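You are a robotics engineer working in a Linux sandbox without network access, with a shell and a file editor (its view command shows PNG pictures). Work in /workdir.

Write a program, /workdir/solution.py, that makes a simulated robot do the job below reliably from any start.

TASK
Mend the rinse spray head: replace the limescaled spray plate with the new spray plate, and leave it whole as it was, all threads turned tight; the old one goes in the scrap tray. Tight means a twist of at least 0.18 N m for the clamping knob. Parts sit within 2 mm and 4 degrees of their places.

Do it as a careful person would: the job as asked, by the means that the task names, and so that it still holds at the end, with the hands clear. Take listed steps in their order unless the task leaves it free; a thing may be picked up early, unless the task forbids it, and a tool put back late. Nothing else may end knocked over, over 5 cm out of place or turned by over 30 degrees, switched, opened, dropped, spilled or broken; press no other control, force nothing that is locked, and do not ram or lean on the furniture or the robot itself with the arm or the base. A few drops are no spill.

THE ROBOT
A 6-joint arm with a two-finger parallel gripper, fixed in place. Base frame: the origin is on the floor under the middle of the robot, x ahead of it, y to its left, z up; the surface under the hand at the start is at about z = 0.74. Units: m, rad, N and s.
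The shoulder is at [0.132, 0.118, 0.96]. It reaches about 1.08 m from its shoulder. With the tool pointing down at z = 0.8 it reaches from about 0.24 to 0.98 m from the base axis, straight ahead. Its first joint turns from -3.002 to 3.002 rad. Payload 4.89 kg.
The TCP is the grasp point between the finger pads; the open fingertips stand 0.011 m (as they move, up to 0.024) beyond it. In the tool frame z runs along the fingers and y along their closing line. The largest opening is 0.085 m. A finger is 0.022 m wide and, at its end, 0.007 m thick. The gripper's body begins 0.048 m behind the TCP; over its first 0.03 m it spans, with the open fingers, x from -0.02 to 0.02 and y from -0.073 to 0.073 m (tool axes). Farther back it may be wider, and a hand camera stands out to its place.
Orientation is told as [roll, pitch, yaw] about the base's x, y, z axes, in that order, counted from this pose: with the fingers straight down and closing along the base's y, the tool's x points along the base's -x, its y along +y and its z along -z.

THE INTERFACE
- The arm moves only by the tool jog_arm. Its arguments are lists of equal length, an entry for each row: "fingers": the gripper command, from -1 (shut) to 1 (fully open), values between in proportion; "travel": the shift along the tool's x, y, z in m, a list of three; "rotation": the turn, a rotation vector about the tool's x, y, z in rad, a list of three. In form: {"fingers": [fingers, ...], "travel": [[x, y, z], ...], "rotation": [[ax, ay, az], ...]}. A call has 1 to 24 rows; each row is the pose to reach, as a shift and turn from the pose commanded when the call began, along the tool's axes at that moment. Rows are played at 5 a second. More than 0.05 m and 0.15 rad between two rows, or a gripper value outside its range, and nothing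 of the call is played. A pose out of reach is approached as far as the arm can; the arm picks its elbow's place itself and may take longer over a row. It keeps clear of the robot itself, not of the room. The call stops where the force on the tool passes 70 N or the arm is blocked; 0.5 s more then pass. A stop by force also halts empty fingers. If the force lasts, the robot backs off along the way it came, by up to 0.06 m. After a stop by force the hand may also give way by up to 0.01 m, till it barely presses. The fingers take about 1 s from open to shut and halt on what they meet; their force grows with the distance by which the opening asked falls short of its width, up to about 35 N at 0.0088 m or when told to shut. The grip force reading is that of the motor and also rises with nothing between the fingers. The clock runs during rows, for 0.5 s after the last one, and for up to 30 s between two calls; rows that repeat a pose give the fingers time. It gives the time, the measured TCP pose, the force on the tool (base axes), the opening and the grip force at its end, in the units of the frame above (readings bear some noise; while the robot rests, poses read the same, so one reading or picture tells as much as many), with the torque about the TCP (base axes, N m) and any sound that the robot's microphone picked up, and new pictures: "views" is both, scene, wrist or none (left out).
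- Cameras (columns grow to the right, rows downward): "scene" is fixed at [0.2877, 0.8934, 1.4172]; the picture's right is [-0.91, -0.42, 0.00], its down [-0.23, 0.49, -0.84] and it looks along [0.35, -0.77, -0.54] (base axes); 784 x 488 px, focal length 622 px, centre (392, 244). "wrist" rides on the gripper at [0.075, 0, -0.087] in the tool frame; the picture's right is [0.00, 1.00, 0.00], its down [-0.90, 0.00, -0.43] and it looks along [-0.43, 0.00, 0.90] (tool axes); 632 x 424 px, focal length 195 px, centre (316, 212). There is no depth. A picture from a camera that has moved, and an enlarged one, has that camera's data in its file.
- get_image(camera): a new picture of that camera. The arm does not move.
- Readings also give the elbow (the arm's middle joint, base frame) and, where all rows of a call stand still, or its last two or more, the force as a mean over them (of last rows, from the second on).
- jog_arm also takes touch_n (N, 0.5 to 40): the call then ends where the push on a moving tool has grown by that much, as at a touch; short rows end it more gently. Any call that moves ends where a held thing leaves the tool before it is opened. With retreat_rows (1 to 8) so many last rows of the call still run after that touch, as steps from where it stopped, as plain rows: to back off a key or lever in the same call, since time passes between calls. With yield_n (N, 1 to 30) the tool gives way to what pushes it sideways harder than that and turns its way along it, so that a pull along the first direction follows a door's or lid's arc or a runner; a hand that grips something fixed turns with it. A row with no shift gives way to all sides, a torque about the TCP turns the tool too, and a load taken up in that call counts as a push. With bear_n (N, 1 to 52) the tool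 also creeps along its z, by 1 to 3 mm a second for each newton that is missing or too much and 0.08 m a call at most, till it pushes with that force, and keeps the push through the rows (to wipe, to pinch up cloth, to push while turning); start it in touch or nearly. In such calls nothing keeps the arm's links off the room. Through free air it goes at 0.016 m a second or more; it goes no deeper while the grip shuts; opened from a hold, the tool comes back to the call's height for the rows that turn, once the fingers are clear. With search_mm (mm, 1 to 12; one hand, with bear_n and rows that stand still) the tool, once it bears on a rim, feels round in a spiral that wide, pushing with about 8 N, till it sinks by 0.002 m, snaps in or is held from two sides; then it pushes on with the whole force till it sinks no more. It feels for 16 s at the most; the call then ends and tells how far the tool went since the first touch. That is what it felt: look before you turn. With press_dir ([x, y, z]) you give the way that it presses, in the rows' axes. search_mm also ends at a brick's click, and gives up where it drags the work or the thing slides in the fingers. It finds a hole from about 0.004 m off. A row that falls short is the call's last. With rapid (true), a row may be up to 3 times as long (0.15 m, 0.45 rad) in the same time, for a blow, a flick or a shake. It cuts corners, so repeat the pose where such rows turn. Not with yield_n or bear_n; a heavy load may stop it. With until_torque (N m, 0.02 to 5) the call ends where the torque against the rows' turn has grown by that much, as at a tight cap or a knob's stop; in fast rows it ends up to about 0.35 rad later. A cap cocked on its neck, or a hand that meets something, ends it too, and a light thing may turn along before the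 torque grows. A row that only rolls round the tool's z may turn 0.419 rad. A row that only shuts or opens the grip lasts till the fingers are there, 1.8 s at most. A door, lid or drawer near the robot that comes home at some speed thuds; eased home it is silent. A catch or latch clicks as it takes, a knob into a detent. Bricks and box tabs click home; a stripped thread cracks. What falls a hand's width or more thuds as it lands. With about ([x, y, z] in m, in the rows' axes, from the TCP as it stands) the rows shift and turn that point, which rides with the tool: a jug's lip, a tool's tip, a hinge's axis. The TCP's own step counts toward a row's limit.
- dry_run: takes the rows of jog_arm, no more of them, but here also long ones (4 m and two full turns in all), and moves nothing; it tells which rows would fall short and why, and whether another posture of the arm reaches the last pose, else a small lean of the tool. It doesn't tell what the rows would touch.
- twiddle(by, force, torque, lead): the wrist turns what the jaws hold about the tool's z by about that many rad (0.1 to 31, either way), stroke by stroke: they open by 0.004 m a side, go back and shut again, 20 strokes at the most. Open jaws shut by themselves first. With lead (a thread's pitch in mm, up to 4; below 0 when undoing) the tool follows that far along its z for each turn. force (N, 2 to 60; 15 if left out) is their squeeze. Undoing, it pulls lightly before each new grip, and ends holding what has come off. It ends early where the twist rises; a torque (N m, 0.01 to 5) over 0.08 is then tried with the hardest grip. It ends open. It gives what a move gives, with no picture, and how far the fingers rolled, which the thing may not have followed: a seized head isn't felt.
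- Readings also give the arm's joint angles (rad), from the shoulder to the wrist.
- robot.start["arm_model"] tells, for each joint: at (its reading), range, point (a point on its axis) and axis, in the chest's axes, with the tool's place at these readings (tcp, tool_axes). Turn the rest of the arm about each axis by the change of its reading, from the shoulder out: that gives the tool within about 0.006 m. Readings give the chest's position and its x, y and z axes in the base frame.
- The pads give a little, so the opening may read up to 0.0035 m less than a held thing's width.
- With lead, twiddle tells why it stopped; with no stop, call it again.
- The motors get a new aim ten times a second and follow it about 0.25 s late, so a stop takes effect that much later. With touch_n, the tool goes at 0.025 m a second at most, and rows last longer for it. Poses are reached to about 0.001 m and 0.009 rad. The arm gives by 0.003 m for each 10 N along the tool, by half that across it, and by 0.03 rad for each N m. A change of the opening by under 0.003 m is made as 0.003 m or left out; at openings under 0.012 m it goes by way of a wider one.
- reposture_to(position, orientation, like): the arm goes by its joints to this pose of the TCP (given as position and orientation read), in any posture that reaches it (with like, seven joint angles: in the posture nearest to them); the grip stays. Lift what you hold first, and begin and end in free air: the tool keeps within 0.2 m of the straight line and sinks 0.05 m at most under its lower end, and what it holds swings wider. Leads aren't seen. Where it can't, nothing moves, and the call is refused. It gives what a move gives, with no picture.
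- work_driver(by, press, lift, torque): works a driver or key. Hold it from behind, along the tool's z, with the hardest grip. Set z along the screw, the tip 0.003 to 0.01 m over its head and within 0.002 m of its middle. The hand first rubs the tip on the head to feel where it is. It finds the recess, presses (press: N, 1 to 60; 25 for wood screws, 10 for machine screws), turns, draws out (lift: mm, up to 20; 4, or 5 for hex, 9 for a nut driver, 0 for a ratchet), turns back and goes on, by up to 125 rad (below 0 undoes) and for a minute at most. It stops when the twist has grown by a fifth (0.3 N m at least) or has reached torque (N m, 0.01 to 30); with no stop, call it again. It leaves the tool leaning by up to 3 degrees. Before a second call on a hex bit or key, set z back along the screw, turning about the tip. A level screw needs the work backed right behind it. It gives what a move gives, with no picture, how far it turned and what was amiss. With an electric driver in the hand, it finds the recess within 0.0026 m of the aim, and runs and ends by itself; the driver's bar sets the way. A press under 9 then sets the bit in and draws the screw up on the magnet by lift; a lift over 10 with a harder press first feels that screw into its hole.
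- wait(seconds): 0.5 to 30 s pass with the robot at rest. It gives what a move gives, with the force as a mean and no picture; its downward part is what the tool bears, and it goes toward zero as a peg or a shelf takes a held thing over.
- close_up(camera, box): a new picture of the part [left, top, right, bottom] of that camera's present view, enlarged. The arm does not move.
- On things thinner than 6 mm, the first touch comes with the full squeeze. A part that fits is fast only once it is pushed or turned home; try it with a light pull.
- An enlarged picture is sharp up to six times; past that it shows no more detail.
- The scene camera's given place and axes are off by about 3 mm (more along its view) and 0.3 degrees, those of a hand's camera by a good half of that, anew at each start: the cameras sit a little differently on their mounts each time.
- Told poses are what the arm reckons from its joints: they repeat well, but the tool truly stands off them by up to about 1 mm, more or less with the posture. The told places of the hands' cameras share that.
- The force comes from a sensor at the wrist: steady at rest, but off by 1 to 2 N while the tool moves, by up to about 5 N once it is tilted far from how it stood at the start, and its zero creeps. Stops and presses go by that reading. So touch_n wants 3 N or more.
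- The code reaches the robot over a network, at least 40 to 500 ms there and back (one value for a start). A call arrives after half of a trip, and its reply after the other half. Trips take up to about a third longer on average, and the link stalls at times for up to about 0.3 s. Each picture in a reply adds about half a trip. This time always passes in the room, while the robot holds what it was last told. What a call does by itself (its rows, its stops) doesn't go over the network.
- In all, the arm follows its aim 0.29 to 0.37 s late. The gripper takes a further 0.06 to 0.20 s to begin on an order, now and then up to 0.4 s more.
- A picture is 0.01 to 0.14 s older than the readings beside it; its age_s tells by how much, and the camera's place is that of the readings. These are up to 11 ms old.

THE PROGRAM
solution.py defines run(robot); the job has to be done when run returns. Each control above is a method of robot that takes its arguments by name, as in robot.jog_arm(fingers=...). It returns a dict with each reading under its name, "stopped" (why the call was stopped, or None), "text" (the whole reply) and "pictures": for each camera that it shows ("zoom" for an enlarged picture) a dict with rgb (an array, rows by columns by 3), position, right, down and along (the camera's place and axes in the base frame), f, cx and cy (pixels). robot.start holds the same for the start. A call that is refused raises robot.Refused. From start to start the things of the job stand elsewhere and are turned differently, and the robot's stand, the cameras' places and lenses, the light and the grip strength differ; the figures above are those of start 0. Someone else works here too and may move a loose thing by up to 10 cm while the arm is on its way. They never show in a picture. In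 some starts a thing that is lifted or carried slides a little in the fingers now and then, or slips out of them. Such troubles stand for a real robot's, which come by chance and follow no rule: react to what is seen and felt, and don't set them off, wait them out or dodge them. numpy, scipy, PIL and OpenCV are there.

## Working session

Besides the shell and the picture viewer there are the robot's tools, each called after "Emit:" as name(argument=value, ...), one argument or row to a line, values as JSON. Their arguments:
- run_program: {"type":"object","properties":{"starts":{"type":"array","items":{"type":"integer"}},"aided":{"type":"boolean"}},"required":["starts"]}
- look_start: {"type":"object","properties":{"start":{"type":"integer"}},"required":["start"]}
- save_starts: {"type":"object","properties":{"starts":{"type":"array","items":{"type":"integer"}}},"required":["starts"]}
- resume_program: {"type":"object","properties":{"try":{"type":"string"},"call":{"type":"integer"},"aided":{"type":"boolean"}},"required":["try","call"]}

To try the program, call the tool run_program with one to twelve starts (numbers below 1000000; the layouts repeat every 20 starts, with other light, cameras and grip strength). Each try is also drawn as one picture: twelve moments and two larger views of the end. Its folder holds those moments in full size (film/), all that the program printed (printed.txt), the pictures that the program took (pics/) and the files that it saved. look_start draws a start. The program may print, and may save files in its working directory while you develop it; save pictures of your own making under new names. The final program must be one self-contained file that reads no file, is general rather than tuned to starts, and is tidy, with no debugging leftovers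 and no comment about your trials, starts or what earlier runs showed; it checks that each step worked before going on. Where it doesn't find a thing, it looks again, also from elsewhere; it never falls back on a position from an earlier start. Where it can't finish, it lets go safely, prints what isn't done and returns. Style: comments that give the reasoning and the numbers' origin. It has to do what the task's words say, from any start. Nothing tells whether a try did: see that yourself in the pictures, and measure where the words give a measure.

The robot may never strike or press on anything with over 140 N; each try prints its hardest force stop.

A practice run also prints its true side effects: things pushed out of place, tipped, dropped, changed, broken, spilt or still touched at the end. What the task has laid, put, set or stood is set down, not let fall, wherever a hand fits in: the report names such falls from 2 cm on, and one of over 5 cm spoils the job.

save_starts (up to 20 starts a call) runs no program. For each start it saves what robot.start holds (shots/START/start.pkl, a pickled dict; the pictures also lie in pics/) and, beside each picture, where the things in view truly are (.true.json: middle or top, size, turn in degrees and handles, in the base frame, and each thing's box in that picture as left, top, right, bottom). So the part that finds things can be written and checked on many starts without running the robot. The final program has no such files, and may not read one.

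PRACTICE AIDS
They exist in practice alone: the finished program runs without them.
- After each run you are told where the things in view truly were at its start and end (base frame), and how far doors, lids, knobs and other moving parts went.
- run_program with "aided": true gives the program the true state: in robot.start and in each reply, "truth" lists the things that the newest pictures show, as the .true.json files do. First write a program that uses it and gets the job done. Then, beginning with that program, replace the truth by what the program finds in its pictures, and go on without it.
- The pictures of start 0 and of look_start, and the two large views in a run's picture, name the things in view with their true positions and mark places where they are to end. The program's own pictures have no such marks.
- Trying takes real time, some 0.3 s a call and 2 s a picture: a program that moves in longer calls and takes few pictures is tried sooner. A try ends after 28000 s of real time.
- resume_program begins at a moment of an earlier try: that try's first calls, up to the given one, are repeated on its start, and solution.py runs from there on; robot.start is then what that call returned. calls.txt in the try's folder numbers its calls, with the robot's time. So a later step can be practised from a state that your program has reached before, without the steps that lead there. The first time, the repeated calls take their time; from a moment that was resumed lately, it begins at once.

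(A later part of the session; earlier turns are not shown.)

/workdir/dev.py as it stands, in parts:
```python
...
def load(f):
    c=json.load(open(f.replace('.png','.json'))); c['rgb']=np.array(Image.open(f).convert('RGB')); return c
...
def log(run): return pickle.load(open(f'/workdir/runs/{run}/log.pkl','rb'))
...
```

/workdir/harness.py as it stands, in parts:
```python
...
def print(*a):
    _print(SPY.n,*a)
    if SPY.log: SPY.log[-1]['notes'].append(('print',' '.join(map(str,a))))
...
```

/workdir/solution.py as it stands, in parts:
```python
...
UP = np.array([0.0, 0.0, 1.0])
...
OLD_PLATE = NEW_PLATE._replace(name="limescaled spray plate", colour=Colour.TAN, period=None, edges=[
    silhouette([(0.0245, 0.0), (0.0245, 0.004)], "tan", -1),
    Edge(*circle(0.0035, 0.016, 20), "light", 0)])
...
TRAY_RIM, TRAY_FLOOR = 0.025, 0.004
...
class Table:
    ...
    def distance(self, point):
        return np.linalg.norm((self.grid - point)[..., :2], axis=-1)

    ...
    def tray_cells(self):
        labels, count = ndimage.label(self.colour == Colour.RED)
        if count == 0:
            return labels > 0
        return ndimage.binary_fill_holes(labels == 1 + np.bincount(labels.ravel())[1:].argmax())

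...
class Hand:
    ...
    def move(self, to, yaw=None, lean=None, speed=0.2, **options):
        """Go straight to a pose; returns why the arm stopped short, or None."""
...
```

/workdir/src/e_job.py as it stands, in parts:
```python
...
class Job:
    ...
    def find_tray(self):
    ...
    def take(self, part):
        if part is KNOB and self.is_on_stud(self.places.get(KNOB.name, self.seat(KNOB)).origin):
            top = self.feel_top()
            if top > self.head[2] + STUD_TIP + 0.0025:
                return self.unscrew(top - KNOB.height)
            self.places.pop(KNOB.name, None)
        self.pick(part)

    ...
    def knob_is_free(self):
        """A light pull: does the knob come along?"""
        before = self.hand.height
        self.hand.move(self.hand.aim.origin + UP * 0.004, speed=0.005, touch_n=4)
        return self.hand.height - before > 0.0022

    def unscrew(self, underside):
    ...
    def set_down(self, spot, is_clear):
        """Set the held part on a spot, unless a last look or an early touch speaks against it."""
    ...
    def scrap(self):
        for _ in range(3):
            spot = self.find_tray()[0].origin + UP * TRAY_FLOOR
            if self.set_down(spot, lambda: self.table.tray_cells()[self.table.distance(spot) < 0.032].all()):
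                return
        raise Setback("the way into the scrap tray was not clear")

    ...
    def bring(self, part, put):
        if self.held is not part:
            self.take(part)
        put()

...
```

```bash
cd /workdir && sed -n 331,800p src/e_job.py; cat harness.py dev.py rep.py pics.py
```

```text
    def set_down(self, spot, is_clear):
        """Set the held part on a spot, unless a last look or an early touch speaks against it."""
        part = self.held
        self.measure_grip()
        yaw = self.plan(part, spot, (self.level_lean(),))[0]
        self.carry_to(spot + UP * 0.06, yaw)
        self.look_around()
        if not is_clear():
            return False
        self.measure_grip()
        self.go(self.tcp_for(spot + UP * 0.03, yaw), yaw, self.level_lean())
        touched = self.hand.move(self.tcp_for(spot - UP * 0.006, yaw), **GENTLY)
        self.check_hold()
        if not touched or self.gap_under(spot[2]) > 0.008:
            return False
        self.release()
        self.look_around()
        if self.measure(part, Pose.upright(spot), 0.008, STANDING) is None:
            raise Setback(f"the {part.name} does not stand where it was put")
        return True

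    def park(self):
        for _ in range(3):
            spot, radius = self.table.free_spot(), self.held.radius
            if self.set_down(spot, lambda: self.table.is_free(spot, radius + 0.008)):
                return
        raise Setback("no free place was found on the table")

    def scrap(self):
        for _ in range(3):
            spot = self.find_tray()[0].origin + UP * TRAY_FLOOR
            if self.set_down(spot, lambda: self.table.tray_cells()[self.table.distance(spot) < 0.032].all()):
                return
        raise Setback("the way into the scrap tray was not clear")

    def stud_yaw(self):
        """The yaw that turns the held part as it belongs; for the knob, one with a full stroke ahead."""
        mid = self.hand.mid_yaw(self.head)
        if self.held is KNOB:
            return mid + WRIST_LIMIT - 0.1
        spin = Pose(0, attitude(mid, self.level_lean()) @ self.grip.axes).spin
        swing = wrap(self.spins[self.held.name] - spin)
        return mid + (swing if self.held is GUARD and abs(swing) < 2.5 else wrap(swing, self.held.period))

    def thread_on(self, rest):
        """Lower the held part over the stud until its underside is at `rest` over the table."""
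        self.measure_grip()
        self.carry_to(self.head + UP * (HEAD_TOP + 0.01), self.stud_yaw())
        for _ in range(3):
            self.measure_grip()
            if self.held is KNOB and (self.level_lean() or abs(self.grip.origin[0]) > 0.0018):
                raise Setback("the clamping knob is not in line with the wrist")
            yaw = self.stud_yaw()
            self.go(self.tcp_for(self.head + UP * (STUD_TIP + 0.008), yaw), yaw, self.level_lean())
            self.hand.move(self.tcp_for(self.head + UP * (rest - 0.004), yaw), **GENTLY)
            # It may catch twice: on the stud's tip, and the guard's skirt on the plate's edge.
            for _ in range(3):
                self.check_hold()
                if self.gap_under(self.head[2] + rest) > 0.0012:
                    self.measure_grip()
                if self.gap_under(self.head[2] + rest) <= 0.0012:
                    return
                self.hand.stay(rows=6, bear_n=6, search_mm=3)
            self.withdraw(speed=0.025, touch_n=15)
        raise Setback(f"the {self.held.name} did not go onto the stud")

    def check_seat(self, part):
        """The task allows 2 mm and 4 degrees; the rest is left for the error of measuring."""
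        seat = self.seat(part)
        pose = self.measure(part, seat, 0.004, LOOSE)
        if pose is None or np.linalg.norm(pose.origin - seat.origin) > 0.0017 or pose.tilt > np.radians(3):
            raise Setback(f"the {part.name} is not on its seat")

    def mount(self):
        part = self.held
        self.thread_on(SEAT[part.name])
        self.release()
        self.check_seat(part)

    def screw_on(self):
        self.start_thread()
        self.held, self.places[KNOB.name] = None, self.seat(KNOB)
        seat = self.seat(KNOB).origin[2]
        underside = seat + THREAD
        for _ in range(10):
            underside = max(seat, underside - PITCH * WRIST_LIMIT / np.pi)
            self.grip_knob(underside, -WRIST_LIMIT)
            if self.hand.roll(2 * WRIST_LIMIT, until_torque=0.08):
                # It may only be tightened if it has run all the way down, not if it is cocked.
                self.hand.set_opening(KNOB.width + 0.012)
                self.withdraw()
                if abs(self.feel_top() - KNOB.height - seat) > 0.0012:
                    raise Setback("the clamping knob binds before it is down")
                if self.tighten():
                    return
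        raise Setback("the clamping knob does not get tight")

    def start_thread(self):
        """Turn the knob under a light push until a pull no longer lifts it."""
        for _ in range(3):
            self.thread_on(SEAT[KNOB.name] + THREAD)
            self.hand.roll(WRIST_LIMIT - self.hand.wrist, step=0.34, bear_n=5)
            if not self.knob_is_free():
                return
        raise Setback("the clamping knob does not catch its thread")

    def tighten(self):
        """Turn on in steps of about 0.03 N m. The pads relax within a second, so what counts is the
        reading right after a step, as the median of three. Returns whether that is surely enough."""
        zero = self.hand.twist
        self.grip_knob(self.seat(KNOB).origin[2], -1.0)
        readings, best = [0.0, 0.0], 0.0
        while best < AIMED_TWIST and len(readings) < 30:
            self.hand.roll(0.06)
            readings.append(self.hand.twist - zero)
            best = max(best, np.median(readings[-3:]))
        self.hand.set_opening(KNOB.width + 0.012)
        self.withdraw()
        return best > TIGHT + 0.04

    # ------------------------------------------------------------ the steps

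    def recover(self):
        """After a setback: empty the hand, and draw it back."""
        try:
            self.check_hold()
            if self.held:
                self.park()
        except Setback as setback:
            print(f"Also, {setback}.")
        if not self.held:
            self.hand.set_opening(min(FULL_OPENING, max(self.hand.width, 0.018) + 0.015))
            self.hand.move(self.backed(self.hand.aim, max(self.hand.height, self.travel_height)), speed=0.1)

    def persist(self, step):
        for _ in range(ATTEMPTS):
            try:
                return step()
            except Setback as setback:
                print(f"Trying again: {setback}.")
                self.recover()
        raise Failure(f"{ATTEMPTS} attempts did not succeed")

    def bring(self, part, put):
        if self.held is not part:
            self.take(part)
        put()

    def prepare(self):
        self.find_head()
        self.measure_head()
        self.table = Table(self.head)
        self.survey(LOOKOUTS[0])

    def check_tray(self):
        """The tray is loose, so see at the end that the old plate still lies in it."""
        plate = self.find(OLD_PLATE)
        tray, sides = self.find_tray()
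        if np.any(np.abs(tray.local(plate.origin)[:2]) > sides / 2 - OLD_PLATE.radius):
            self.bring(OLD_PLATE, self.scrap)

    def steps(self):
        return [("find and measure the spray head", self.prepare),
                ("take off the clamping knob", lambda: self.bring(KNOB, self.park)),
                ("take off the spray guard", lambda: self.bring(GUARD, self.park)),
                ("lay the limescaled plate in the scrap tray", lambda: self.bring(OLD_PLATE, self.scrap)),
                ("fit the new spray plate", lambda: self.bring(NEW_PLATE, self.mount)),
                ("put the spray guard back", lambda: self.bring(GUARD, self.mount)),
                ("screw the clamping knob tight", lambda: self.bring(KNOB, self.screw_on)),
                ("check the scrap tray", self.check_tray)]

    def leave(self):
        """End with an empty hand, high over the work."""
        self.recover()
        if not self.held:
            self.hand.opening = FULL_OPENING
            self.hand.move_to_height(max(self.hand.height, self.head[2] + LOOKOUT))


def run(robot):
    job = Job(robot)
    steps = job.steps()
    try:
        while steps:
            job.persist(steps[0][1])
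            steps.pop(0)
        print("The spray head is mended.")
    except (Failure, robot.Refused) as reason:
        print(f"Stopped: {reason}. Not done: {'; '.join(name for name, _ in steps)}.")
    job.leave()

# ======== development harness (not part of the final program)
import pickle as _pk, sys as _sys
class _Spy:
    def __init__(s,robot):
        s._r=robot; s.start=robot.start; s.Refused=robot.Refused; s.log=[]; s.last=robot.start; s.truth={}; s._t(robot.start); s.n=0; s.notes=[]
    def _t(s,r):
        for x in r.get('truth') or []:
            if 'centre' in x or x['name'] not in s.truth or 'centre' not in s.truth[x['name']]: s.truth[x['name']]=x
    def __getattr__(s,name):
        f=getattr(s._r,name)
        def g(**kw):
            r=f(**kw); s._t(r); s.n+=1
            if r.get('position') is not None: s.last=r
            fr=_sys._getframe(1); st=[]
            while fr:
                if type(fr.f_locals.get('self')).__name__=='Job' and fr.f_code.co_name not in('persist','<lambda>','go'): st.append(fr.f_code.co_name+(':'+fr.f_locals['part'].name[:5] if fr.f_code.co_name=='bring' else ''))
                fr=fr.f_back
            e=dict(n=s.n,call=name,tag='/'.join(st[::-1]),opt={k:v for k,v in kw.items() if k not in('travel','rotation','fingers')},
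                   now={k:s.last.get(k) for k in('clock','position','orientation','wrist_force','ft_torque','width','grasp_force','joint angles')},
                   stopped=r.get('stopped'),text=r.get('text'),truth={k:dict(v) for k,v in s.truth.items() if any(w in k for w in('spray','knob','scrap'))},
                   pics={k:{a:b for a,b in v.items() if a!='rgb'} for k,v in (r.get('pictures') or {}).items()},notes=[])
            if 'travel' in kw: e['last_row']=(kw['fingers'][-1],kw['travel'][-1],kw['rotation'][-1],len(kw['travel']))
            if s.n==1: e['start']=(s.start['position'],s.start['orientation'])
            s.log.append(e)
            return r
        return g
_fit=fit
def fit(view,part,guess,reach,slack=STANDING):
    pose,q=_fit(view,part,guess,reach,slack)
    if SPY.log: SPY.log[-1]['notes'].append(('fit',part.name,pose.origin.tolist(),pose.axes.tolist(),float(q),guess.origin.tolist(),guess.axes.tolist(),reach,slack.tolist(),(view.told.local(view.camera.origin)).tolist()))
    return pose,q
_print=print
def print(*a):
    _print(SPY.n,*a)
    if SPY.log: SPY.log[-1]['notes'].append(('print',' '.join(map(str,a))))
_run=run
def run(robot):
    spy=_Spy(robot); globals()['SPY']=spy
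    try: _run(spy)
    finally: _pk.dump(spy.log,open('log.pkl','wb'))
import json, glob, numpy as np, cv2, time
from PIL import Image
exec(''.join(open(f).read() for f in sorted(glob.glob('/workdir/src/*.py'))))
def load(f):
    c=json.load(open(f.replace('.png','.json'))); c['rgb']=np.array(Image.open(f).convert('RGB')); return c
def draw(view,part,pose,label=''):
    im=(255*(view.rgb/255)**0.8).astype(np.uint8).copy()
    for e,pts,px,n in visible_edges(view,part,pose):
        for p in px: cv2.circle(im,(int(p[0]*16-8),int(p[1]*16-8)),20,(255,0,255),-1,cv2.LINE_AA,4)
    for b in view.hidden:
        cv2.polylines(im,[cv2.convexHull(np.clip(view.project(b),-2e4,2e4).astype(np.int32))],True,(255,255,0),1)
    cv2.putText(im,label,(4,14),0,0.5,(255,255,0),1,cv2.LINE_AA)
    return im
def sheet(ims,cols,out='/workdir/my/m.png',sc=1.0):
    ims=[cv2.resize(i,None,fx=sc,fy=sc,interpolation=cv2.INTER_AREA) for i in ims]
    h=max(i.shape[0] for i in ims); w=max(i.shape[1] for i in ims)
    W=np.zeros((h*((len(ims)+cols-1)//cols),w*cols,3),np.uint8)
    for k,i in enumerate(ims): W[k//cols*h:k//cols*h+i.shape[0],k%cols*w:k%cols*w+i.shape[1]]=i
    Image.fromarray(W).save(out)
np.set_printoptions(precision=4,suppress=True,linewidth=200)
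import pickle
def log(run): return pickle.load(open(f'/workdir/runs/{run}/log.pkl','rb'))
def tool(e):
    n=e['now']; return Pose(np.array(n['position']),Rotation.from_euler('xyz',n['orientation']).as_matrix()@FINGERS_DOWN)
PARTS={p.name:p for p in (KNOB,GUARD,OLD_PLATE,NEW_PLATE)}
def events(run):
    """moves of things that are not explained by the hand"""
    L=log(run); out=[]
    for a,b in zip(L,L[1:]):
        for k,x in b['truth'].items():
            y=a['truth'].get(k)
            if not y or 'centre' not in x or 'centre' not in y: continue
            d=np.array(x['centre'])-y['centre']
            ra,rb=tool(a).local(y['centre']),tool(b).local(x['centre'])
            if (np.linalg.norm(d)>0.0025 and np.linalg.norm(ra-rb)>0.0025) or abs(x.get('tilt',0)-y.get('tilt',0))>=4:
                out.append(f"{b['n']} {b['call']} {b['tag']} t={b['now']['clock']} {k[:10]} {y['centre']}->{x['centre']} rel {np.round(ra*1000)}->{np.round(rb*1000)} tilt {y.get('tilt')}->{x.get('tilt')} w={b['now']['width']} {(b['stopped'] or '')[:70]}")
    return out
def pictures(run):
    L=log(run); files=sorted(glob.glob(f'/workdir/runs/{run}/pics/*.json')); files=[f for f in files if 'true' not in f and '/000_' not in f]
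    meta=[json.load(open(f)) for f in files]; used=set()
    for e in L:
        for k,p in e['pics'].items():
            for i,(f,m) in enumerate(zip(files,meta)):
                if i not in used and k in f.split('/')[-1] and np.allclose(m['position'],p['position']) and abs(m['cx']-p['cx'])<1e-6 and abs(m['f']-p['f'])<1e-6:
                    used.add(i); yield e,k,f.replace('.json','.png'); break
def view_of(e,f,mount=np.zeros(3)):
    T=tool(e); return View({**load(f),'position':T.place(lens_of(f))},mount,[T.place(b) for b in finger_bodies(e['now']['width'])])
def true_pose(e,p):
    x=e['truth'][p.name]; return Pose.upright(np.array(x['centre'])-UP*p.height/2,np.radians(x['yaw']+(90 if p is GUARD else 0)))

import functools
@functools.lru_cache(None)
def _lens(d):
    c=json.load(open(d+'/000_wrist.json')); L=pickle.load(open(d+'/../log.pkl','rb'))
    for e in L:
        if 'start' in e: return Pose(np.array(e['start'][0]),Rotation.from_euler('xyz',e['start'][1]).as_matrix()@FINGERS_DOWN).local(c['position'])
    return np.array([0.075,0,-0.087])
def lens_of(f): return _lens(f.rsplit('/',1)[0])
from dev import *
import sys
def fits(run):
    for e in log(run):
        for n in e['notes']:
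            if n[0]=='print': print('   >>',e['n'],n[1]); continue
            p=PARTS[n[1]]; pose=Pose(np.array(n[2]),np.array(n[3]))
            s=''
            if p.name in e['truth']:
                x=e['truth'][p.name]; c=pose.place(UP*p.height/2)
                sp=wrap(pose.spin-np.radians(x['yaw']+90),p.period) if p.period else 0
                s=f"err {((c-x['centre'])@tool(e).axes*1000).round(1)} tilt {np.degrees(pose.tilt):.1f}/{x.get('tilt')} spin {np.degrees(sp):.0f} inhand {(tool(e).local(pose.origin)*1000).round(1)}"
            print(e['n'],'/'.join(e['tag'].split('/')[-3:]),p.name[:8],f'q={n[4]:.2f}',s)
def calls(run,a,b):
    for e in log(run)[a-1:b]:
        n=e['now']; print(e['n'],e['call'][:5],'/'.join(e['tag'].split('/')[-2:]),n['clock'],n['position'],n['wrist_force'],n['ft_torque'][2],n['width'],'j7',n['joint angles'][-1],{k:v for k,v in e['opt'].items() if k not in('camera','box')} or '',(e['stopped'] or '')[:100],[x for x in e['text'].split('\n') if not x.startswith(('clock','posi','orient','wrist','ft_','width','grasp','joint','elbow','chest','mean','stopped')) and e['call'] in('jog_arm',)] or '')
if __name__=='__main__':
    if sys.argv[1]=='f': fits(sys.argv[2])
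    if sys.argv[1]=='c': calls(sys.argv[2],int(sys.argv[3]),int(sys.argv[4]))
    if sys.argv[1]=='e':
        for r in sys.argv[2:]: print(r); print('\n'.join(events(r)))
from dev import *
import sys
run=sys.argv[1]; ns=[int(x) for x in sys.argv[4:]]; ims=[]
for e,k,f in pictures(run):
    if e['n'] in ns:
        N=[x for x in e['notes'] if x[0]=='fit']
        if N:
            n=N[-1]; c=load(f); ims.append(draw(view_of(e,f,np.array(n[9])),PARTS[n[1]],Pose(np.array(n[2]),np.array(n[3])),f"{e['n']} q={n[4]:.2f}"))
        else:
            im=load(f)['rgb'].copy(); cv2.putText(im,str(e['n']),(4,14),0,0.5,(255,255,0),1); ims.append(im)
sheet(ims,int(sys.argv[2]),sc=float(sys.argv[3]))
```

View /workdir/start0/pics/000_scene.png

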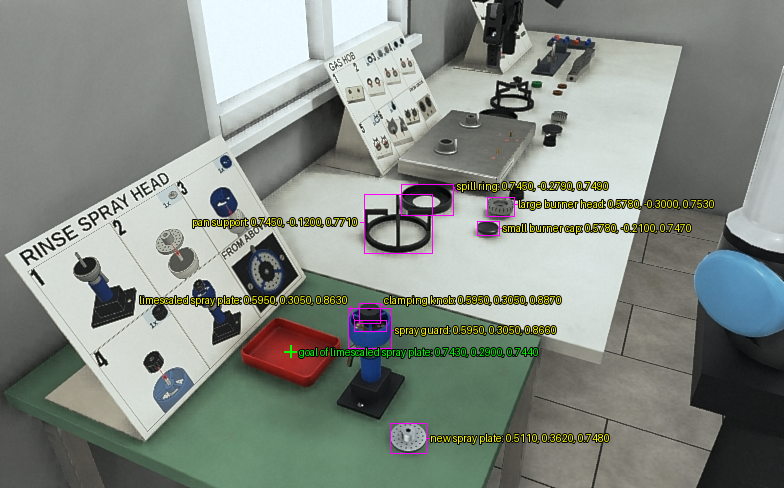

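```bash
cd /workdir && ls runs runs/010_start3 && python rep.py e 010_start3 010_start10 009_start6 010_start8 && python rep.py c 010_start3 105 135
```

```text
runs:
002_start0
003_start0
004_start0
005_start0
006_start0
007_start0
008_start1
008_start13
008_start17
008_start2
008_start3
008_start6
009_start0
009_start6
010_start1
010_start10
010_start11
010_start12
010_start13
010_start2
010_start3
010_start4
010_start5
010_start7
010_start8
010_start9

runs/010_start3:
calls.txt
film
film.png
log.pkl
pics
printed.txt
solution.py
010_start3
120 jog_arm bring:limes/scrap/set_down/carry_to t=226.6 limescaled [0.369, -0.723, 0.913]->[0.336, -0.691, 0.755] rel [-0. -0. 23.]->[-3. 45. 80.] tilt 0->145 w=0.0 stopped in row 6: the held thing left the tool; the commanded pose is 
010_start10
79 jog_arm bring:clamp/park/set_down/carry_to/travel t=164.8 clamping k [0.594, 0.356, 0.914]->[0.643, 0.241, 0.917] rel [-0.  0. 19.]->[-1. -1. 16.] tilt 0->0 w=0.0269 
009_start6
101 jog_arm bring:spray/park/set_down/carry_to/travel t=220.5 spray guar [0.417, -0.495, 0.919]->[0.319, -0.455, 0.753] rel [-1. -0. 12.]->[-16.  19. 177.] tilt 0->0 w=0.014 stopped in row 7: the held thing left the tool; the commanded pose is 
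010_start8
141 close_up bring:new s/take/pick/measure t=262.6 new spray  [0.715, 0.294, 0.748]->[0.695, 0.304, 0.748] rel [ 1. -0. 62.]->[18. 14. 62.] tilt 0->0 w=0.0408 
142 jog_arm recover t=265.1 new spray  [0.695, 0.304, 0.748]->[0.66, 0.32, 0.748] rel [18. 14. 62.]->[48. 38. 62.] tilt 0->0 w=0.056 
105 get_i inspect/look_around 201.5 [0.4049, -0.5952, 0.9301] [0.6, -0.6, 0.0] -0.01 0.0405 j7 -0.005   
106 close inspect/measure 201.5 [0.4049, -0.5952, 0.9301] [0.6, -0.6, 0.0] -0.01 0.0405 j7 -0.005   
107 jog_a pick/travel 203.3 [0.4045, -0.5956, 0.9301] [0.9, -0.6, 0.0] 0.0 0.0405 j7 -0.007   
108 jog_a take/pick 204.3 [0.4042, -0.5949, 0.9261] [0.3, -0.6, 0.6] 0.0 0.0405 j7 -0.002   
109 close pick/measure 204.3 [0.4042, -0.5949, 0.9261] [0.3, -0.6, 0.6] 0.0 0.0405 j7 -0.002   
110 jog_a take/pick 205.7 [0.4053, -0.5954, 0.9162] [0.5, -0.3, 0.8] 0.01 0.0405 j7 0.0   
111 jog_a take/pick 208.7 [0.405, -0.5948, 0.8864] [0.6, -0.4, 0.7] 0.01 0.0405 j7 -0.002 {'touch_n': 4}  
112 jog_a take/pick 210.5 [0.405, -0.5948, 0.8864] [0.3, 0.0, 0.9] 0.01 0.0168 j7 0.0   
113 jog_a hold/withdraw 213.5 [0.4052, -0.5947, 0.9373] [0.2, -0.6, -0.5] -0.01 0.0168 j7 -0.002 {'touch_n': 15}  
114 jog_a camera_to/travel 215.1 [0.4054, -0.5951, 0.9996] [0.3, -0.1, -0.6] -0.02 0.0168 j7 -0.002   
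115 jog_a camera_to/travel 218.1 [0.3828, -0.8103, 0.9995] [0.3, -0.1, -0.2] 0.01 0.0168 j7 -0.007   
116 get_i find_tray/look_around 218.1 [0.3828, -0.8103, 0.9995] [0.3, -0.1, -0.2] 0.01 0.0168 j7 -0.007   
117 close set_down/measure_grip 218.1 [0.3828, -0.8103, 0.9995] [0.3, -0.1, -0.2] 0.01 0.0168 j7 -0.007   
118 jog_a carry_to/travel 223.2 [0.3688, -0.7228, 1.0] [0.5, -0.5, -0.3] 0.0 0.0168 j7 -2.197   
119 jog_a carry_to/travel 224.8 [0.369, -0.7231, 0.9362] [0.5, -0.1, -0.1] 0.01 0.0168 j7 -2.199   
120 jog_a set_down/carry_to 226.6 [0.3686, -0.7227, 0.835] [0.7, -0.5, 0.3] 0.01 0.0 j7 -2.199  stopped in row 6: the held thing left the tool; the commanded pose is now the measured one 
121 jog_a recover 228.4 [0.3686, -0.7226, 0.8345] [0.7, -0.3, 0.6] 0.01 0.0329 j7 -2.199   
122 jog_a recover 230.2 [0.3686, -0.7225, 0.9297] [0.4, -0.5, 0.0] -0.01 0.0329 j7 -2.199   
123 jog_a camera_to/travel 231.8 [0.3686, -0.7226, 1.0694] [0.3, -0.3, 0.2] 0.0 0.0329 j7 -2.199   
124 jog_a camera_to/travel 237.0 [0.3645, -0.6604, 1.0697] [0.6, -0.9, 0.2] 0.0 0.0329 j7 0.688   
125 jog_a camera_to/travel 238.0 [0.3635, -0.6584, 1.0697] [0.5, -0.5, 0.2] -0.01 0.0329 j7 0.817   
126 get_i survey/look_around 238.0 [0.3635, -0.6584, 1.0697] [0.5, -0.5, 0.2] -0.01 0.0329 j7 0.817   
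127 jog_a camera_to/travel 241.8 [0.476, -0.6198, 1.0699] [0.0, -0.5, 0.5] 0.0 0.0329 j7 -0.815   
128 get_i survey/look_around 241.8 [0.476, -0.6198, 1.0699] [0.0, -0.5, 0.5] 0.0 0.0329 j7 -0.815   
129 jog_a inspect/travel 245.6 [0.335, -0.6999, 1.0694] [0.7, -0.1, 0.1] 0.0 0.04 j7 -2.601   
130 jog_a inspect/travel 247.2 [0.335, -0.7005, 0.9302] [0.5, -0.4, 0.4] 0.02 0.04 j7 -2.599   
131 get_i inspect/look_around 247.2 [0.335, -0.7005, 0.9302] [0.5, -0.4, 0.4] 0.02 0.04 j7 -2.599   
132 close inspect/measure 247.2 [0.335, -0.7005, 0.9302] [0.5, -0.4, 0.4] 0.02 0.04 j7 -2.599   
133 jog_a inspect/travel 252.6 [0.405, -0.5955, 0.9294] [0.1, -0.7, 0.5] 0.0 0.04 j7 -0.002   
134 get_i inspect/look_around 252.6 [0.405, -0.5955, 0.9294] [0.1, -0.7, 0.5] 0.0 0.04 j7 -0.002   
135 close inspect/measure 252.6 [0.405, -0.5955, 0.9294] [0.1, -0.7, 0.5] 0.0 0.04 j7 -0.002   
```

```bash
cd /workdir && python - <<'E'
import re
p='src/e_job.py'; s=open(p).read()
s=s.replace('''        """A light pull: does the knob come along?"""
        before = self.hand.height
        self.hand.move(self.hand.aim.origin + UP * 0.004, speed=0.005, touch_n=4)
        return self.hand.height - before > 0.0022
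''','''        """A light pull: does the knob come along? On its thread it gives 0.2 mm at most."""
        before = self.hand.height
        self.hand.move(self.hand.aim.origin + UP * 0.004, speed=0.005, touch_n=4)
        return self.hand.height - before > 0.0014
''')
s=s.replace('''        for _ in range(3):
            spot = self.find_tray()[0].origin + UP * TRAY_FLOOR
            if self.set_down(spot, lambda: self.table.tray_cells()[self.table.distance(spot) < 0.032].all()):
                return
''','''        for _ in range(3):
            spot = self.find_tray()[0].origin + UP * TRAY_FLOOR
            if self.held is not OLD_PLATE:
                self.take(OLD_PLATE)
            if self.set_down(spot, lambda: self.table.tray_cells()[self.table.distance(spot) < 0.032].all()):
                return
''')
s=s.replace("lambda: self.bring(OLD_PLATE, self.scrap)),","self.scrap),").replace("self.bring(OLD_PLATE, self.scrap)","self.scrap()")
open(p,'w').write(s)
E
cat src/*.py harness.py > solution.py; python -c "
import json
d=json.load(open('shots/3/pics/000_scene.true.json'))
for x in (d if isinstance(d,list) else d.get('things',d)): print(x)
" | cut -c1-260; for r in 4 5 7; do python rep.py c 010_start$r 1 300 | grep -B1 knob_is_free | cut -c1-120 | awk '{print $1,$3,$5,$6,$7,$8,$9,$10}' | tr '\n' ';' | cut -c1-1500; echo; done
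```

```text
{'name': 'new spray plate', 'centre': [0.236, -0.723, 0.748], 'size': [0.049, 0.049, 0.016], 'yaw': -61.0, 'tilt': 0, 'foot_top_z': [0.74, 0.756], 'box': [318, 284, 347, 305]}
{'name': 'spray guard', 'centre': [0.405, -0.595, 0.866], 'size': [0.059, 0.058, 0.026], 'yaw': 180.0, 'tilt': 0, 'foot_top_z': [0.853, 0.879], 'box': [326, 305, 371, 349]}
{'name': 'clamping knob', 'centre': [0.405, -0.595, 0.887], 'size': [0.028, 0.028, 0.017], 'yaw': 180.0, 'tilt': 0, 'foot_top_z': [0.879, 0.896], 'box': [337, 302, 359, 323]}
{'name': 'limescaled spray plate', 'centre': [0.405, -0.595, 0.863], 'size': [0.049, 0.049, 0.016], 'yaw': 180.0, 'tilt': 0, 'foot_top_z': [0.855, 0.871], 'box': [332, 318, 366, 332]}
{'name': 'scrap tray', 'top': [0.369, -0.723, 0.744], 'size': [0.094, 0.124], 'yaw': 67.0}
33 take/unscrew [0.4948, -0.5948, 0.9069] [-0.4, -0.5, 2.8];34 unscrew/knob_is_free [0.4948, -0.5948, 0.9069] [-0.4, 0.2, 0.0];--       ;39 take/unscrew [0.495, -0.5962, 0.908] [-3.2, -2.3, 2.6];40 unscrew/knob_is_free [0.495, -0.5962, 0.908] [-0.1, -0.5, 0.2];--       ;45 take/unscrew [0.4951, -0.595, 0.9091] [-1.0, -2.1, 1.8];46 unscrew/knob_is_free [0.4951, -0.595, 0.9092] [-1.3, -2.8, 0.0];--       ;51 take/unscrew [0.4947, -0.5949, 0.9102] [-1.9, -2.3, 2.0];52 unscrew/knob_is_free [0.4948, -0.5948, 0.9102] [-1.9, -1.6, -0.4];--       ;57 take/unscrew [0.4948, -0.5947, 0.9113] [-2.1, -2.0, 2.0];58 unscrew/knob_is_free [0.4948, -0.5947, 0.9113] [-0.7, -0.6, -0.5];--       ;63 take/unscrew [0.4948, -0.5956, 0.9115] [-4.7, 0.1, 2.4];64 unscrew/knob_is_free [0.4948, -0.5955, 0.9115] [-3.1, -2.6, -0.2];--       ;69 take/unscrew [0.4952, -0.5954, 0.9125] [-2.8, -2.3, 1.6];70 unscrew/knob_is_free [0.4954, -0.5952, 0.9146] [-2.4, -2.5, -1.3];--       ;75 take/unscrew [0.4951, -0.5953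, 0.9126] [-2.3, -2.1, 0.0];76 unscrew/knob_is_free [0.4961, -0.5941, 0.9169] [-0.7, -0.7, -0.1];--       ;196 screw_on/start_thread [0.495, -0.5952, 0.9121] [-0.4, 1.0, 4.6];197 start_thread/knob_is_free [0.4952, -0.5952, 0.9121] [-0.4, 0.1, 0.0];

33 take/unscrew [0.5947, 0.1549, 0.9074] [-0.5, 0.0, 2.4];34 unscrew/knob_is_free [0.5947, 0.1549, 0.9074] [-0.6, 0.5, -0.1];--       ;39 take/unscrew [0.5947, 0.1552, 0.9082] [-0.2, -0.4, 2.4];40 unscrew/knob_is_free [0.5947, 0.1552, 0.9082] [-0.6, -0.4, -0.6];--       ;45 take/unscrew [0.5954, 0.155, 0.9095] [2.3, 2.9, 1.7];46 unscrew/knob_is_free [0.5954, 0.1551, 0.9095] [0.5, 1.0, -0.1];--       ;51 take/unscrew [0.5944, 0.1551, 0.9098] [-0.4, 2.6, 2.5];52 unscrew/knob_is_free [0.5944, 0.1552, 0.9098] [0.1, 0.2, 0.1];--       ;57 take/unscrew [0.5946, 0.1552, 0.9108] [-1.2, 3.6, 2.8];58 unscrew/knob_is_free [0.5946, 0.1552, 0.9109] [-2.5, 2.7, 0.3];--       ;63 take/unscrew [0.5946, 0.155, 0.9113] [-2.0, 5.9, 2.6];64 unscrew/knob_is_free [0.5945, 0.1549, 0.9113] [0.5, 4.0, 0.1];--       ;69 take/unscrew [0.5945, 0.155, 0.9126] [-2.3, 4.8, 2.1];70 unscrew/knob_is_free [0.5946, 0.1545, 0.9148] [-1.6, 1.7, 0.0];--       ;75 take/unscrew [0.5948, 0.1548, 0.913] [-2.6, 5.1, 3.3];76 unscrew/knob_is_free [0.595, 0.1544, 0.9153] [-2.2, 3.9, -1.4];--       ;193 screw_on/start_thread [0.5954, 0.1552, 0.912] [-3.2, 1.6, 5.5];194 start_thread/knob_is_free [0.5954, 0.1552, 0.912] [-0.6, 0.6, -0.3];

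33 take/unscrew [0.5443, 0.2049, 0.9075] [0.2, -1.1, 2.9];34 unscrew/knob_is_free [0.5443, 0.2049, 0.9075] [-0.4, 0.1, -0.2];--       ;39 take/unscrew [0.5446, 0.2049, 0.9083] [0.3, -0.7, 2.7];40 unscrew/knob_is_free [0.5446, 0.2049, 0.9083] [-0.3, 0.0, -0.9];--       ;45 take/unscrew [0.5446, 0.2048, 0.9097] [0.5, -0.2, 3.1];46 unscrew/knob_is_free [0.5445, 0.2048, 0.9097] [-0.3, -0.4, -0.4];--       ;51 take/unscrew [0.5457, 0.2045, 0.9099] [1.7, -2.1, 2.3];52 unscrew/knob_is_free [0.5457, 0.2046, 0.9099] [2.3, -2.8, -0.2];--       ;57 take/unscrew [0.5447, 0.2049, 0.9111] [1.7, -2.0, 2.4];58 unscrew/knob_is_free [0.5447, 0.205, 0.9111] [2.5, -1.9, -0.2];--       ;63 take/unscrew [0.5449, 0.205, 0.9127] [1.7, -2.5, 2.7];64 unscrew/knob_is_free [0.5449, 0.205, 0.9127] [2.3, -2.6, -0.2];--       ;69 take/unscrew [0.5447, 0.2052, 0.9123] [1.6, -2.0, 2.3];70 unscrew/knob_is_free [0.5444, 0.2053, 0.9144] [1.7, -1.7, -1.5];--       ;75 take/unscrew [0.5445, 0.2051, 0.9127] [1.6, -2.6, 0.2];76 unscrew/knob_is_free [0.5443, 0.2054, 0.9166] [-0.2, 0.3, -0.4];--       ;192 screw_on/start_thread [0.5453, 0.205, 0.9116] [-1.6, 0.7, 5.1];193 start_thread/knob_is_free [0.5453, 0.205, 0.9116] [-0.4, 0.3, -0.1];
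```

Emit:
run_program(
  starts=[114,115,116,117,118,119,100,101,102,103,104,105],
  aided=true,
)

```text
start 114: the program ran to its end; ended at 467 s after 268 calls; force stops 0; side effects: none; picture: runs/011_start114/film.png
truly, at the start (base frame, m): new spray plate middle [0.327, -0.805, 0.748], turned -177.0 degrees; spray guard middle [0.355, -0.645, 0.866], turned -180.0 degrees; clamping knob middle [0.355, -0.645, 0.887], turned -180.0 degrees; limescaled spray plate middle [0.355, -0.645, 0.863], turned -180.0 degrees; scrap tray top [0.458, -0.765, 0.744], turned -177.0 degrees; small burner cap middle [-0.16, -0.628, 0.747], turned 180.0 degrees
truly, at the end (base frame, m): new spray plate middle [0.356, -0.645, 0.863], turned 180.0 degrees; spray guard middle [0.355, -0.646, 0.866], turned -180.0 degrees; clamping knob middle [0.355, -0.645, 0.887], turned -128.0 degrees; limescaled spray plate middle [0.458, -0.765, 0.752], turned -61.0 degrees; scrap tray top [0.458, -0.765, 0.744], turned -177.0 degrees; scrap tray middle [0.458, -0.765, 0.752], turned -177.0 degrees; spray head leaflet middle [0.355, -0.964, 0.873], turned 180.0 degrees
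145 Trying again: the new spray plate has slipped out of the fingers.
265 The spray head is mended.

start 115: the program ran to its end; ended at 448 s after 245 calls; force stops 0; side effects: none; picture: runs/011_start115/film.png
truly, at the start (base frame, m): new spray plate middle [0.361, -0.694, 0.748], turned 66.0 degrees; spray guard middle [0.505, -0.595, 0.866], turned 180.0 degrees; clamping knob middle [0.505, -0.595, 0.887], turned 180.0 degrees; limescaled spray plate middle [0.505, -0.595, 0.863], turned 180.0 degrees; scrap tray top [0.505, -0.738, 0.744], turned 163.0 degrees
truly, at the end (base frame, m): new spray plate middle [0.505, -0.596, 0.863], turned 60.0 degrees; spray guard middle [0.505, -0.595, 0.866], turned -179.0 degrees; clamping knob middle [0.505, -0.595, 0.887], turned -129.0 degrees; limescaled spray plate middle [0.505, -0.737, 0.752], turned -158.0 degrees; scrap tray top [0.505, -0.738, 0.744], turned 163.0 degrees; spray head leaflet middle [0.501, -0.929, 0.873], turned -179.0 degrees; scrap tray middle [0.505, -0.738, 0.752], turned 163.0 degrees
242 The spray head is mended.

start 116: the program ran to its end; ended at 280 s after 151 calls; force stops 0; side effects: none; picture: runs/011_start116/film.png
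truly, at the start (base frame, m): new spray plate middle [0.635, 0.163, 0.748], turned -66.0 degrees; spray guard middle [0.545, 0.255, 0.866], turned -90.0 degrees; clamping knob middle [0.545, 0.255, 0.887], turned -90.0 degrees; limescaled spray plate middle [0.545, 0.255, 0.863], turned -90.0 degrees; scrap tray top [0.686, 0.331, 0.744], turned -101.0 degrees; spray head leaflet middle [0.881, 0.257, 0.873], turned -90.0 degrees; scrap tray middle [0.686, 0.331, 0.752], turned -101.0 degrees; pan support middle [0.695, -0.17, 0.771], turned -110.0 degrees
truly, at the end (base frame, m): new spray plate middle [0.635, 0.163, 0.748], turned -66.0 degrees; spray guard middle [0.488, 0.167, 0.753], turned -113.0 degrees; clamping knob middle [0.425, 0.305, 0.748], turned -144.0 degrees; limescaled spray plate middle [0.545, 0.255, 0.863], turned -90.0 degrees; scrap tray top [0.686, 0.331, 0.744], turned -101.0 degrees; scrap tray middle [0.686, 0.331, 0.752], turned -101.0 degrees
95 Trying again: the spray guard has slipped out of the fingers.
148 Stopped: the spray guard was not found. Not done: take off the spray guard; lay the limescaled plate in the scrap tray; fit the new spray plate; put the spray guard back; screw the clamping knob tight; check the scrap tray.

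start 117: the program ran to its end; ended at 526 s after 265 calls; force stops 0; side effects: none; picture: runs/011_start117/film.png
truly, at the start (base frame, m): new spray plate middle [0.728, 0.261, 0.748], turned -145.0 degrees; spray guard middle [0.645, 0.255, 0.866], turned -90.0 degrees; clamping knob middle [0.645, 0.255, 0.887], turned -90.0 degrees; limescaled spray plate middle [0.645, 0.255, 0.863], turned -90.0 degrees; scrap tray top [0.774, 0.389, 0.744], turned -101.0 degrees
truly, at the end (base frame, m): new spray plate middle [0.645, 0.255, 0.863], turned -150.0 degrees; spray guard middle [0.645, 0.255, 0.866], turned -91.0 degrees; clamping knob middle [0.645, 0.255, 0.887], turned -29.0 degrees; limescaled spray plate middle [0.774, 0.387, 0.752], turned -163.0 degrees; scrap tray top [0.774, 0.389, 0.744], turned -101.0 degrees; scrap tray middle [0.774, 0.389, 0.752], turned -101.0 degrees; spray head leaflet middle [0.964, 0.255, 0.873], turned -90.0 degrees
141 Trying again: the new spray plate is no longer where it was seen.
262 The spray head is mended.

start 118: the program ran to its end; ended at 426 s after 245 calls; force stops 0; side effects: none; picture: runs/011_start118/film.png
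truly, at the start (base frame, m): new spray plate middle [0.701, 0.272, 0.748], turned -6.0 degrees; spray guard middle [0.545, 0.305, 0.866], turned -90.0 degrees; clamping knob middle [0.545, 0.305, 0.887], turned -90.0 degrees; limescaled spray plate middle [0.545, 0.305, 0.863], turned -90.0 degrees; scrap tray top [0.666, 0.412, 0.744], turned -98.0 degrees
truly, at the end (base frame, m): new spray plate middle [0.545, 0.305, 0.863], turned -30.0 degrees; spray guard middle [0.545, 0.305, 0.866], turned -90.0 degrees; clamping knob middle [0.545, 0.305, 0.887], turned -49.0 degrees; limescaled spray plate middle [0.668, 0.413, 0.752], turned -20.0 degrees; scrap tray top [0.666, 0.412, 0.744], turned -98.0 degrees; spray head leaflet middle [0.864, 0.305, 0.873], turned -90.0 degrees; scrap tray middle [0.666, 0.412, 0.752], turned -98.0 degrees
242 The spray head is mended.

start 119: the program ran to its end; ended at 498 s after 258 calls; force stops 0; side effects: none; picture: runs/011_start119/film.png
truly, at the start (base frame, m): new spray plate middle [0.633, 0.151, 0.748], turned 119.0 degrees; spray guard middle [0.545, 0.305, 0.866], turned -90.0 degrees; clamping knob middle [0.545, 0.305, 0.887], turned -90.0 degrees; limescaled spray plate middle [0.545, 0.305, 0.863], turned -90.0 degrees; scrap tray top [0.641, 0.396, 0.744], turned -113.0 degrees
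truly, at the end (base frame, m): new spray plate middle [0.545, 0.305, 0.863], turned 150.0 degrees; spray guard middle [0.545, 0.305, 0.866], turned -90.0 degrees; clamping knob middle [0.545, 0.305, 0.887], turned -38.0 degrees; limescaled spray plate middle [0.641, 0.398, 0.752], turned -20.0 degrees; scrap tray top [0.641, 0.396, 0.744], turned -113.0 degrees; spray head leaflet middle [0.864, 0.305, 0.873], turned -90.0 degrees; scrap tray middle [0.641, 0.396, 0.752], turned -113.0 degrees
158 Trying again: the spray guard is no longer where it was seen.
255 The spray head is mended.

start 100: the program ran to its end; ended at 453 s after 254 calls; force stops 0; side effects: none; picture: runs/011_start100/film.png
truly, at the start (base frame, m): new spray plate middle [0.511, 0.362, 0.748], turned -74.0 degrees; spray guard middle [0.595, 0.305, 0.866], turned -90.0 degrees; clamping knob middle [0.595, 0.305, 0.887], turned -90.0 degrees; limescaled spray plate middle [0.595, 0.305, 0.863], turned -90.0 degrees; scrap tray top [0.743, 0.29, 0.744], turned 88.0 degrees
truly, at the end (base frame, m): new spray plate middle [0.595, 0.305, 0.863], turned -150.0 degrees; spray guard middle [0.595, 0.305, 0.866], turned -90.0 degrees; clamping knob middle [0.595, 0.305, 0.887], turned -55.0 degrees; limescaled spray plate middle [0.744, 0.291, 0.752], turned -52.0 degrees; scrap tray top [0.743, 0.29, 0.744], turned 88.0 degrees; spray head leaflet middle [0.929, 0.309, 0.873], turned -90.0 degrees; scrap tray middle [0.743, 0.29, 0.752], turned 88.0 degrees
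251 The spray head is mended.

start 101: the program ran to its end; ended at 448 s after 253 calls; force stops 0; side effects: none; picture: runs/011_start101/film.png
truly, at the start (base frame, m): new spray plate middle [0.506, -0.573, 0.748], turned 77.0 degrees; spray guard middle [0.395, -0.595, 0.866], turned -90.0 degrees; clamping knob middle [0.395, -0.595, 0.887], turned -90.0 degrees; limescaled spray plate middle [0.395, -0.595, 0.863], turned -90.0 degrees; scrap tray top [0.47, -0.434, 0.744], turned -88.0 degrees; passage light switch middle [0.864, -0.1, 1.147], turned to -5.0 degrees (shut 5.0, open -5.0)
truly, at the end (base frame, m): new spray plate middle [0.396, -0.595, 0.863], turned 30.0 degrees; spray guard middle [0.395, -0.596, 0.866], turned -95.0 degrees; clamping knob middle [0.395, -0.595, 0.887], turned -40.0 degrees; limescaled spray plate middle [0.471, -0.434, 0.752], turned -117.0 degrees; scrap tray top [0.47, -0.434, 0.744], turned -88.0 degrees; spray head leaflet middle [0.714, -0.595, 0.873], turned -90.0 degrees; scrap tray middle [0.47, -0.434, 0.752], turned -88.0 degrees
truly, parts that move: passage light switch turns from 5 (shut) to -5 (open) degrees: -5 at the start, -5 to -5 on the way, -5 at the end
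250 The spray head is mended.

start 102: the program ran to its end; ended at 472 s after 271 calls; force stops 0; side effects: none; picture: runs/011_start102/film.png
truly, at the start (base frame, m): new spray plate middle [0.68, 0.308, 0.748], turned 26.0 degrees; spray guard middle [0.545, 0.305, 0.866], turned -90.0 degrees; clamping knob middle [0.545, 0.305, 0.887], turned -90.0 degrees; limescaled spray plate middle [0.545, 0.305, 0.863], turned -90.0 degrees; scrap tray top [0.637, 0.431, 0.744], turned -95.0 degrees
truly, at the end (base frame, m): new spray plate middle [0.545, 0.306, 0.863], turned 29.0 degrees; spray guard middle [0.546, 0.305, 0.866], turned -91.0 degrees; clamping knob middle [0.545, 0.305, 0.887], turned 47.0 degrees; limescaled spray plate middle [0.638, 0.433, 0.752], turned -63.0 degrees; scrap tray top [0.637, 0.431, 0.744], turned -95.0 degrees; scrap tray middle [0.637, 0.431, 0.752], turned -95.0 degrees; spray head leaflet middle [0.88, 0.306, 0.873], turned -90.0 degrees
181 Trying again: the fingers did not close on the clamping knob.
268 The spray head is mended.

start 103: the program ran to its end; ended at 450 s after 246 calls; force stops 0; side effects: none; picture: runs/011_start103/film.png
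truly, at the start (base frame, m): new spray plate middle [0.236, -0.723, 0.748], turned -61.0 degrees; spray guard middle [0.405, -0.595, 0.866], turned -180.0 degrees; clamping knob middle [0.405, -0.595, 0.887], turned -180.0 degrees; limescaled spray plate middle [0.405, -0.595, 0.863], turned -180.0 degrees; scrap tray top [0.369, -0.723, 0.744], turned 67.0 degrees; scrap tray middle [0.369, -0.723, 0.752], turned 67.0 degrees; pan support middle [-0.02, -0.745, 0.771], turned 160.0 degrees
truly, at the end (base frame, m): new spray plate middle [0.405, -0.595, 0.863], turned -120.0 degrees; spray guard middle [0.405, -0.595, 0.866], turned 180.0 degrees; clamping knob middle [0.405, -0.595, 0.887], turned -125.0 degrees; limescaled spray plate middle [0.368, -0.724, 0.752], turned 171.0 degrees; scrap tray top [0.369, -0.723, 0.744], turned 67.0 degrees; spray head leaflet middle [0.405, -0.914, 0.873], turned 180.0 degrees; scrap tray middle [0.369, -0.723, 0.752], turned 67.0 degrees
243 The spray head is mended.

start 104: the program ran to its end; ended at 576 s after 254 calls; force stops 0; side effects: none; picture: runs/011_start104/film.png
truly, at the start (base frame, m): new spray plate middle [0.636, -0.644, 0.748], turned 31.0 degrees; spray guard middle [0.495, -0.595, 0.866], turned -90.0 degrees; clamping knob middle [0.495, -0.595, 0.887], turned -90.0 degrees; limescaled spray plate middle [0.495, -0.595, 0.863], turned -90.0 degrees; scrap tray top [0.526, -0.471, 0.744], turned -96.0 degrees
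truly, at the end (base frame, m): new spray plate middle [0.495, -0.594, 0.863], turned 30.0 degrees; spray guard middle [0.495, -0.595, 0.866], turned -90.0 degrees; clamping knob middle [0.495, -0.595, 0.887], turned -40.0 degrees; limescaled spray plate middle [0.526, -0.472, 0.752], turned -103.0 degrees; scrap tray top [0.526, -0.471, 0.744], turned -96.0 degrees; scrap tray middle [0.526, -0.471, 0.752], turned -96.0 degrees; spray head leaflet middle [0.819, -0.592, 0.873], turned -91.0 degrees
251 The spray head is mended.

start 105: the program ran to its end; ended at 577 s after 257 calls; force stops 0; side effects: none; picture: runs/011_start105/film.png
truly, at the start (base frame, m): new spray plate middle [0.545, 0.059, 0.748], turned -174.0 degrees; spray guard middle [0.595, 0.155, 0.866], turned -90.0 degrees; clamping knob middle [0.595, 0.155, 0.887], turned -90.0 degrees; limescaled spray plate middle [0.595, 0.155, 0.863], turned -90.0 degrees; scrap tray top [0.728, 0.135, 0.744], turned -68.0 degrees; small burner cap middle [0.578, -0.36, 0.747], turned -90.0 degrees; pan support middle [0.745, -0.27, 0.771], turned -110.0 degrees
truly, at the end (base frame, m): new spray plate middle [0.595, 0.155, 0.863], turned 90.0 degrees; spray guard middle [0.595, 0.155, 0.866], turned -90.0 degrees; clamping knob middle [0.595, 0.155, 0.887], turned -40.0 degrees; limescaled spray plate middle [0.73, 0.134, 0.752], turned -138.0 degrees; scrap tray top [0.728, 0.135, 0.744], turned -68.0 degrees; spray head leaflet middle [0.943, 0.159, 0.873], turned -90.0 degrees; scrap tray middle [0.728, 0.135, 0.752], turned -68.0 degrees
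254 The spray head is mended.
```

```bash
cd /workdir && python rep.py e 011_start114 011_start116 011_start117 011_start119 011_start102 011_start101 | cut -c1-260; python - <<'E'
from dev import *
L=log('011_start101'); last=None
for e in L:
    y=e['truth'].get('spray guard',{}).get('yaw'),e['truth'].get('new spray plate',{}).get('yaw'),e['truth'].get('clamping knob',{}).get('yaw')
    if y!=last and e['n']>150: print(e['n'],e['tag'][-40:],y,e['now']['ft_torque'][2],end=' | ')
    last=y
E
```

```text
011_start114
145 jog_arm bring:new s/take/pick/hold/withdraw t=255.4 new spray  [0.327, -0.805, 0.748]->[0.333, -0.809, 0.748] rel [-0. -1. 23.]->[ -6.   5. 145.] tilt 0->0 w=0.0 stopped in row 11: the held thing left the tool; the commanded pose is
011_start116
95 jog_arm bring:spray/park/set_down/carry_to t=193.2 spray guar [0.545, 0.125, 0.919]->[0.488, 0.167, 0.754] rel [ 0. -0. 14.]->[71.  0. 73.] tilt 0->179 w=0.0447 stopped in row 6: the held thing left the tool; the commanded pose is 
011_start117
140 jog_arm bring:new s/take/pick t=277.1 new spray  [0.728, 0.261, 0.748]->[0.735, 0.254, 0.748] rel [ -1.   1. 182.]->[-9. -2. 62.] tilt 0->0 w=0.0384 
141 close_up bring:new s/take/pick/measure t=277.1 new spray  [0.735, 0.254, 0.748]->[0.764, 0.224, 0.748] rel [-9. -2. 62.]->[-50.  -9.  62.] tilt 0->0 w=0.0384 
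142 jog_arm recover t=279.8 new spray  [0.764, 0.224, 0.748]->[0.773, 0.214, 0.748] rel [-50.  -9.  62.]->[-63. -12.  62.] tilt 0->0 w=0.0536 
011_start119
157 jog_arm bring:spray/take/pick t=298.6 spray guar [0.665, 0.255, 0.753]->[0.618, 0.224, 0.753] rel [ -1.   0. 177.]->[55.  0. 53.] tilt 0->0 w=0.0815 
158 close_up bring:spray/take/pick/measure t=298.6 spray guar [0.618, 0.224, 0.753]->[0.586, 0.203, 0.753] rel [55.  0. 53.]->[94.  1. 53.] tilt 0->0 w=0.0815 
011_start102
177 jog_arm bring:clamp/take/pick t=294.2 clamping k [0.595, 0.185, 0.748]->[0.592, 0.174, 0.749] rel [  1.  -2. 182.]->[  4. -13.  58.] tilt 0->0 w=0.0499 
178 close_up bring:clamp/take/pick/measure t=294.2 clamping k [0.592, 0.174, 0.749]->[0.59, 0.166, 0.749] rel [  4. -13.  58.]->[  7. -21.  58.] tilt 0->1 w=0.0499 
179 jog_arm bring:clamp/take/pick t=295.6 clamping k [0.59, 0.166, 0.749]->[0.579, 0.116, 0.748] rel [  7. -21.  58.]->[ 20. -60.  49.] tilt 1->0 w=0.0499 
011_start101

165 ng:spray/mount/thread_on/carry_to/travel (-90.0, 30.0, 163.0) -0.01 | 167 bring:spray/mount/thread_on (-95.0, 30.0, 163.0) 0.02 | 183 n/start_thread/thread_on/carry_to/travel (-95.0, 30.0, -31.0) 0.01 | 184 n/start_thread/thread_on/carry_to/travel (-95.0, 30.0, -9.0) 0.0 | 190 bring:clamp/screw_on/start_thread (-95.0, 30.0, 36.0) 0.05 | 196 bring:clamp/screw_on (-95.0, 30.0, 76.0) -0.02 | 201 bring:clamp/screw_on (-95.0, 30.0, 115.0) 0.01 | 206 bring:clamp/screw_on (-95.0, 30.0, 154.0) 0.01 | 211 bring:clamp/screw_on (-95.0, 30.0, -166.0) -0.02 | 216 bring:clamp/screw_on (-95.0, 30.0, -127.0) -0.03 | 221 bring:clamp/screw_on (-95.0, 30.0, -4.0) -0.06 | 231 bring:clamp/screw_on/tighten (-95.0, 30.0, -7.0) 0.09 | 232 bring:clamp/screw_on/tighten (-95.0, 30.0, -10.0) 0.09 | 233 bring:clamp/screw_on/tighten (-95.0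, 30.0, -14.0) 0.1 | 234 bring:clamp/screw_on/tighten (-95.0, 30.0, -17.0) 0.1 | 235 bring:clamp/screw_on/tighten (-95.0, 30.0, -20.0) 0.15 | 236 bring:clamp/screw_on/tighten (-95.0, 30.0, -23.0) 0.18 | 237 bring:clamp/screw_on/tighten (-95.0, 30.0, -26.0) 0.23 | 238 bring:clamp/screw_on/tighten (-95.0, 30.0, -29.0) 0.21 | 239 bring:clamp/screw_on/tighten (-95.0, 30.0, -32.0) 0.26 | 240 bring:clamp/screw_on/tighten (-95.0, 30.0, -34.0) 0.26 | 241 bring:clamp/screw_on/tighten (-95.0, 30.0, -37.0) 0.35 | 242 bring:clamp/screw_on/tighten (-95.0, 30.0, -40.0) 0.37 | 
```

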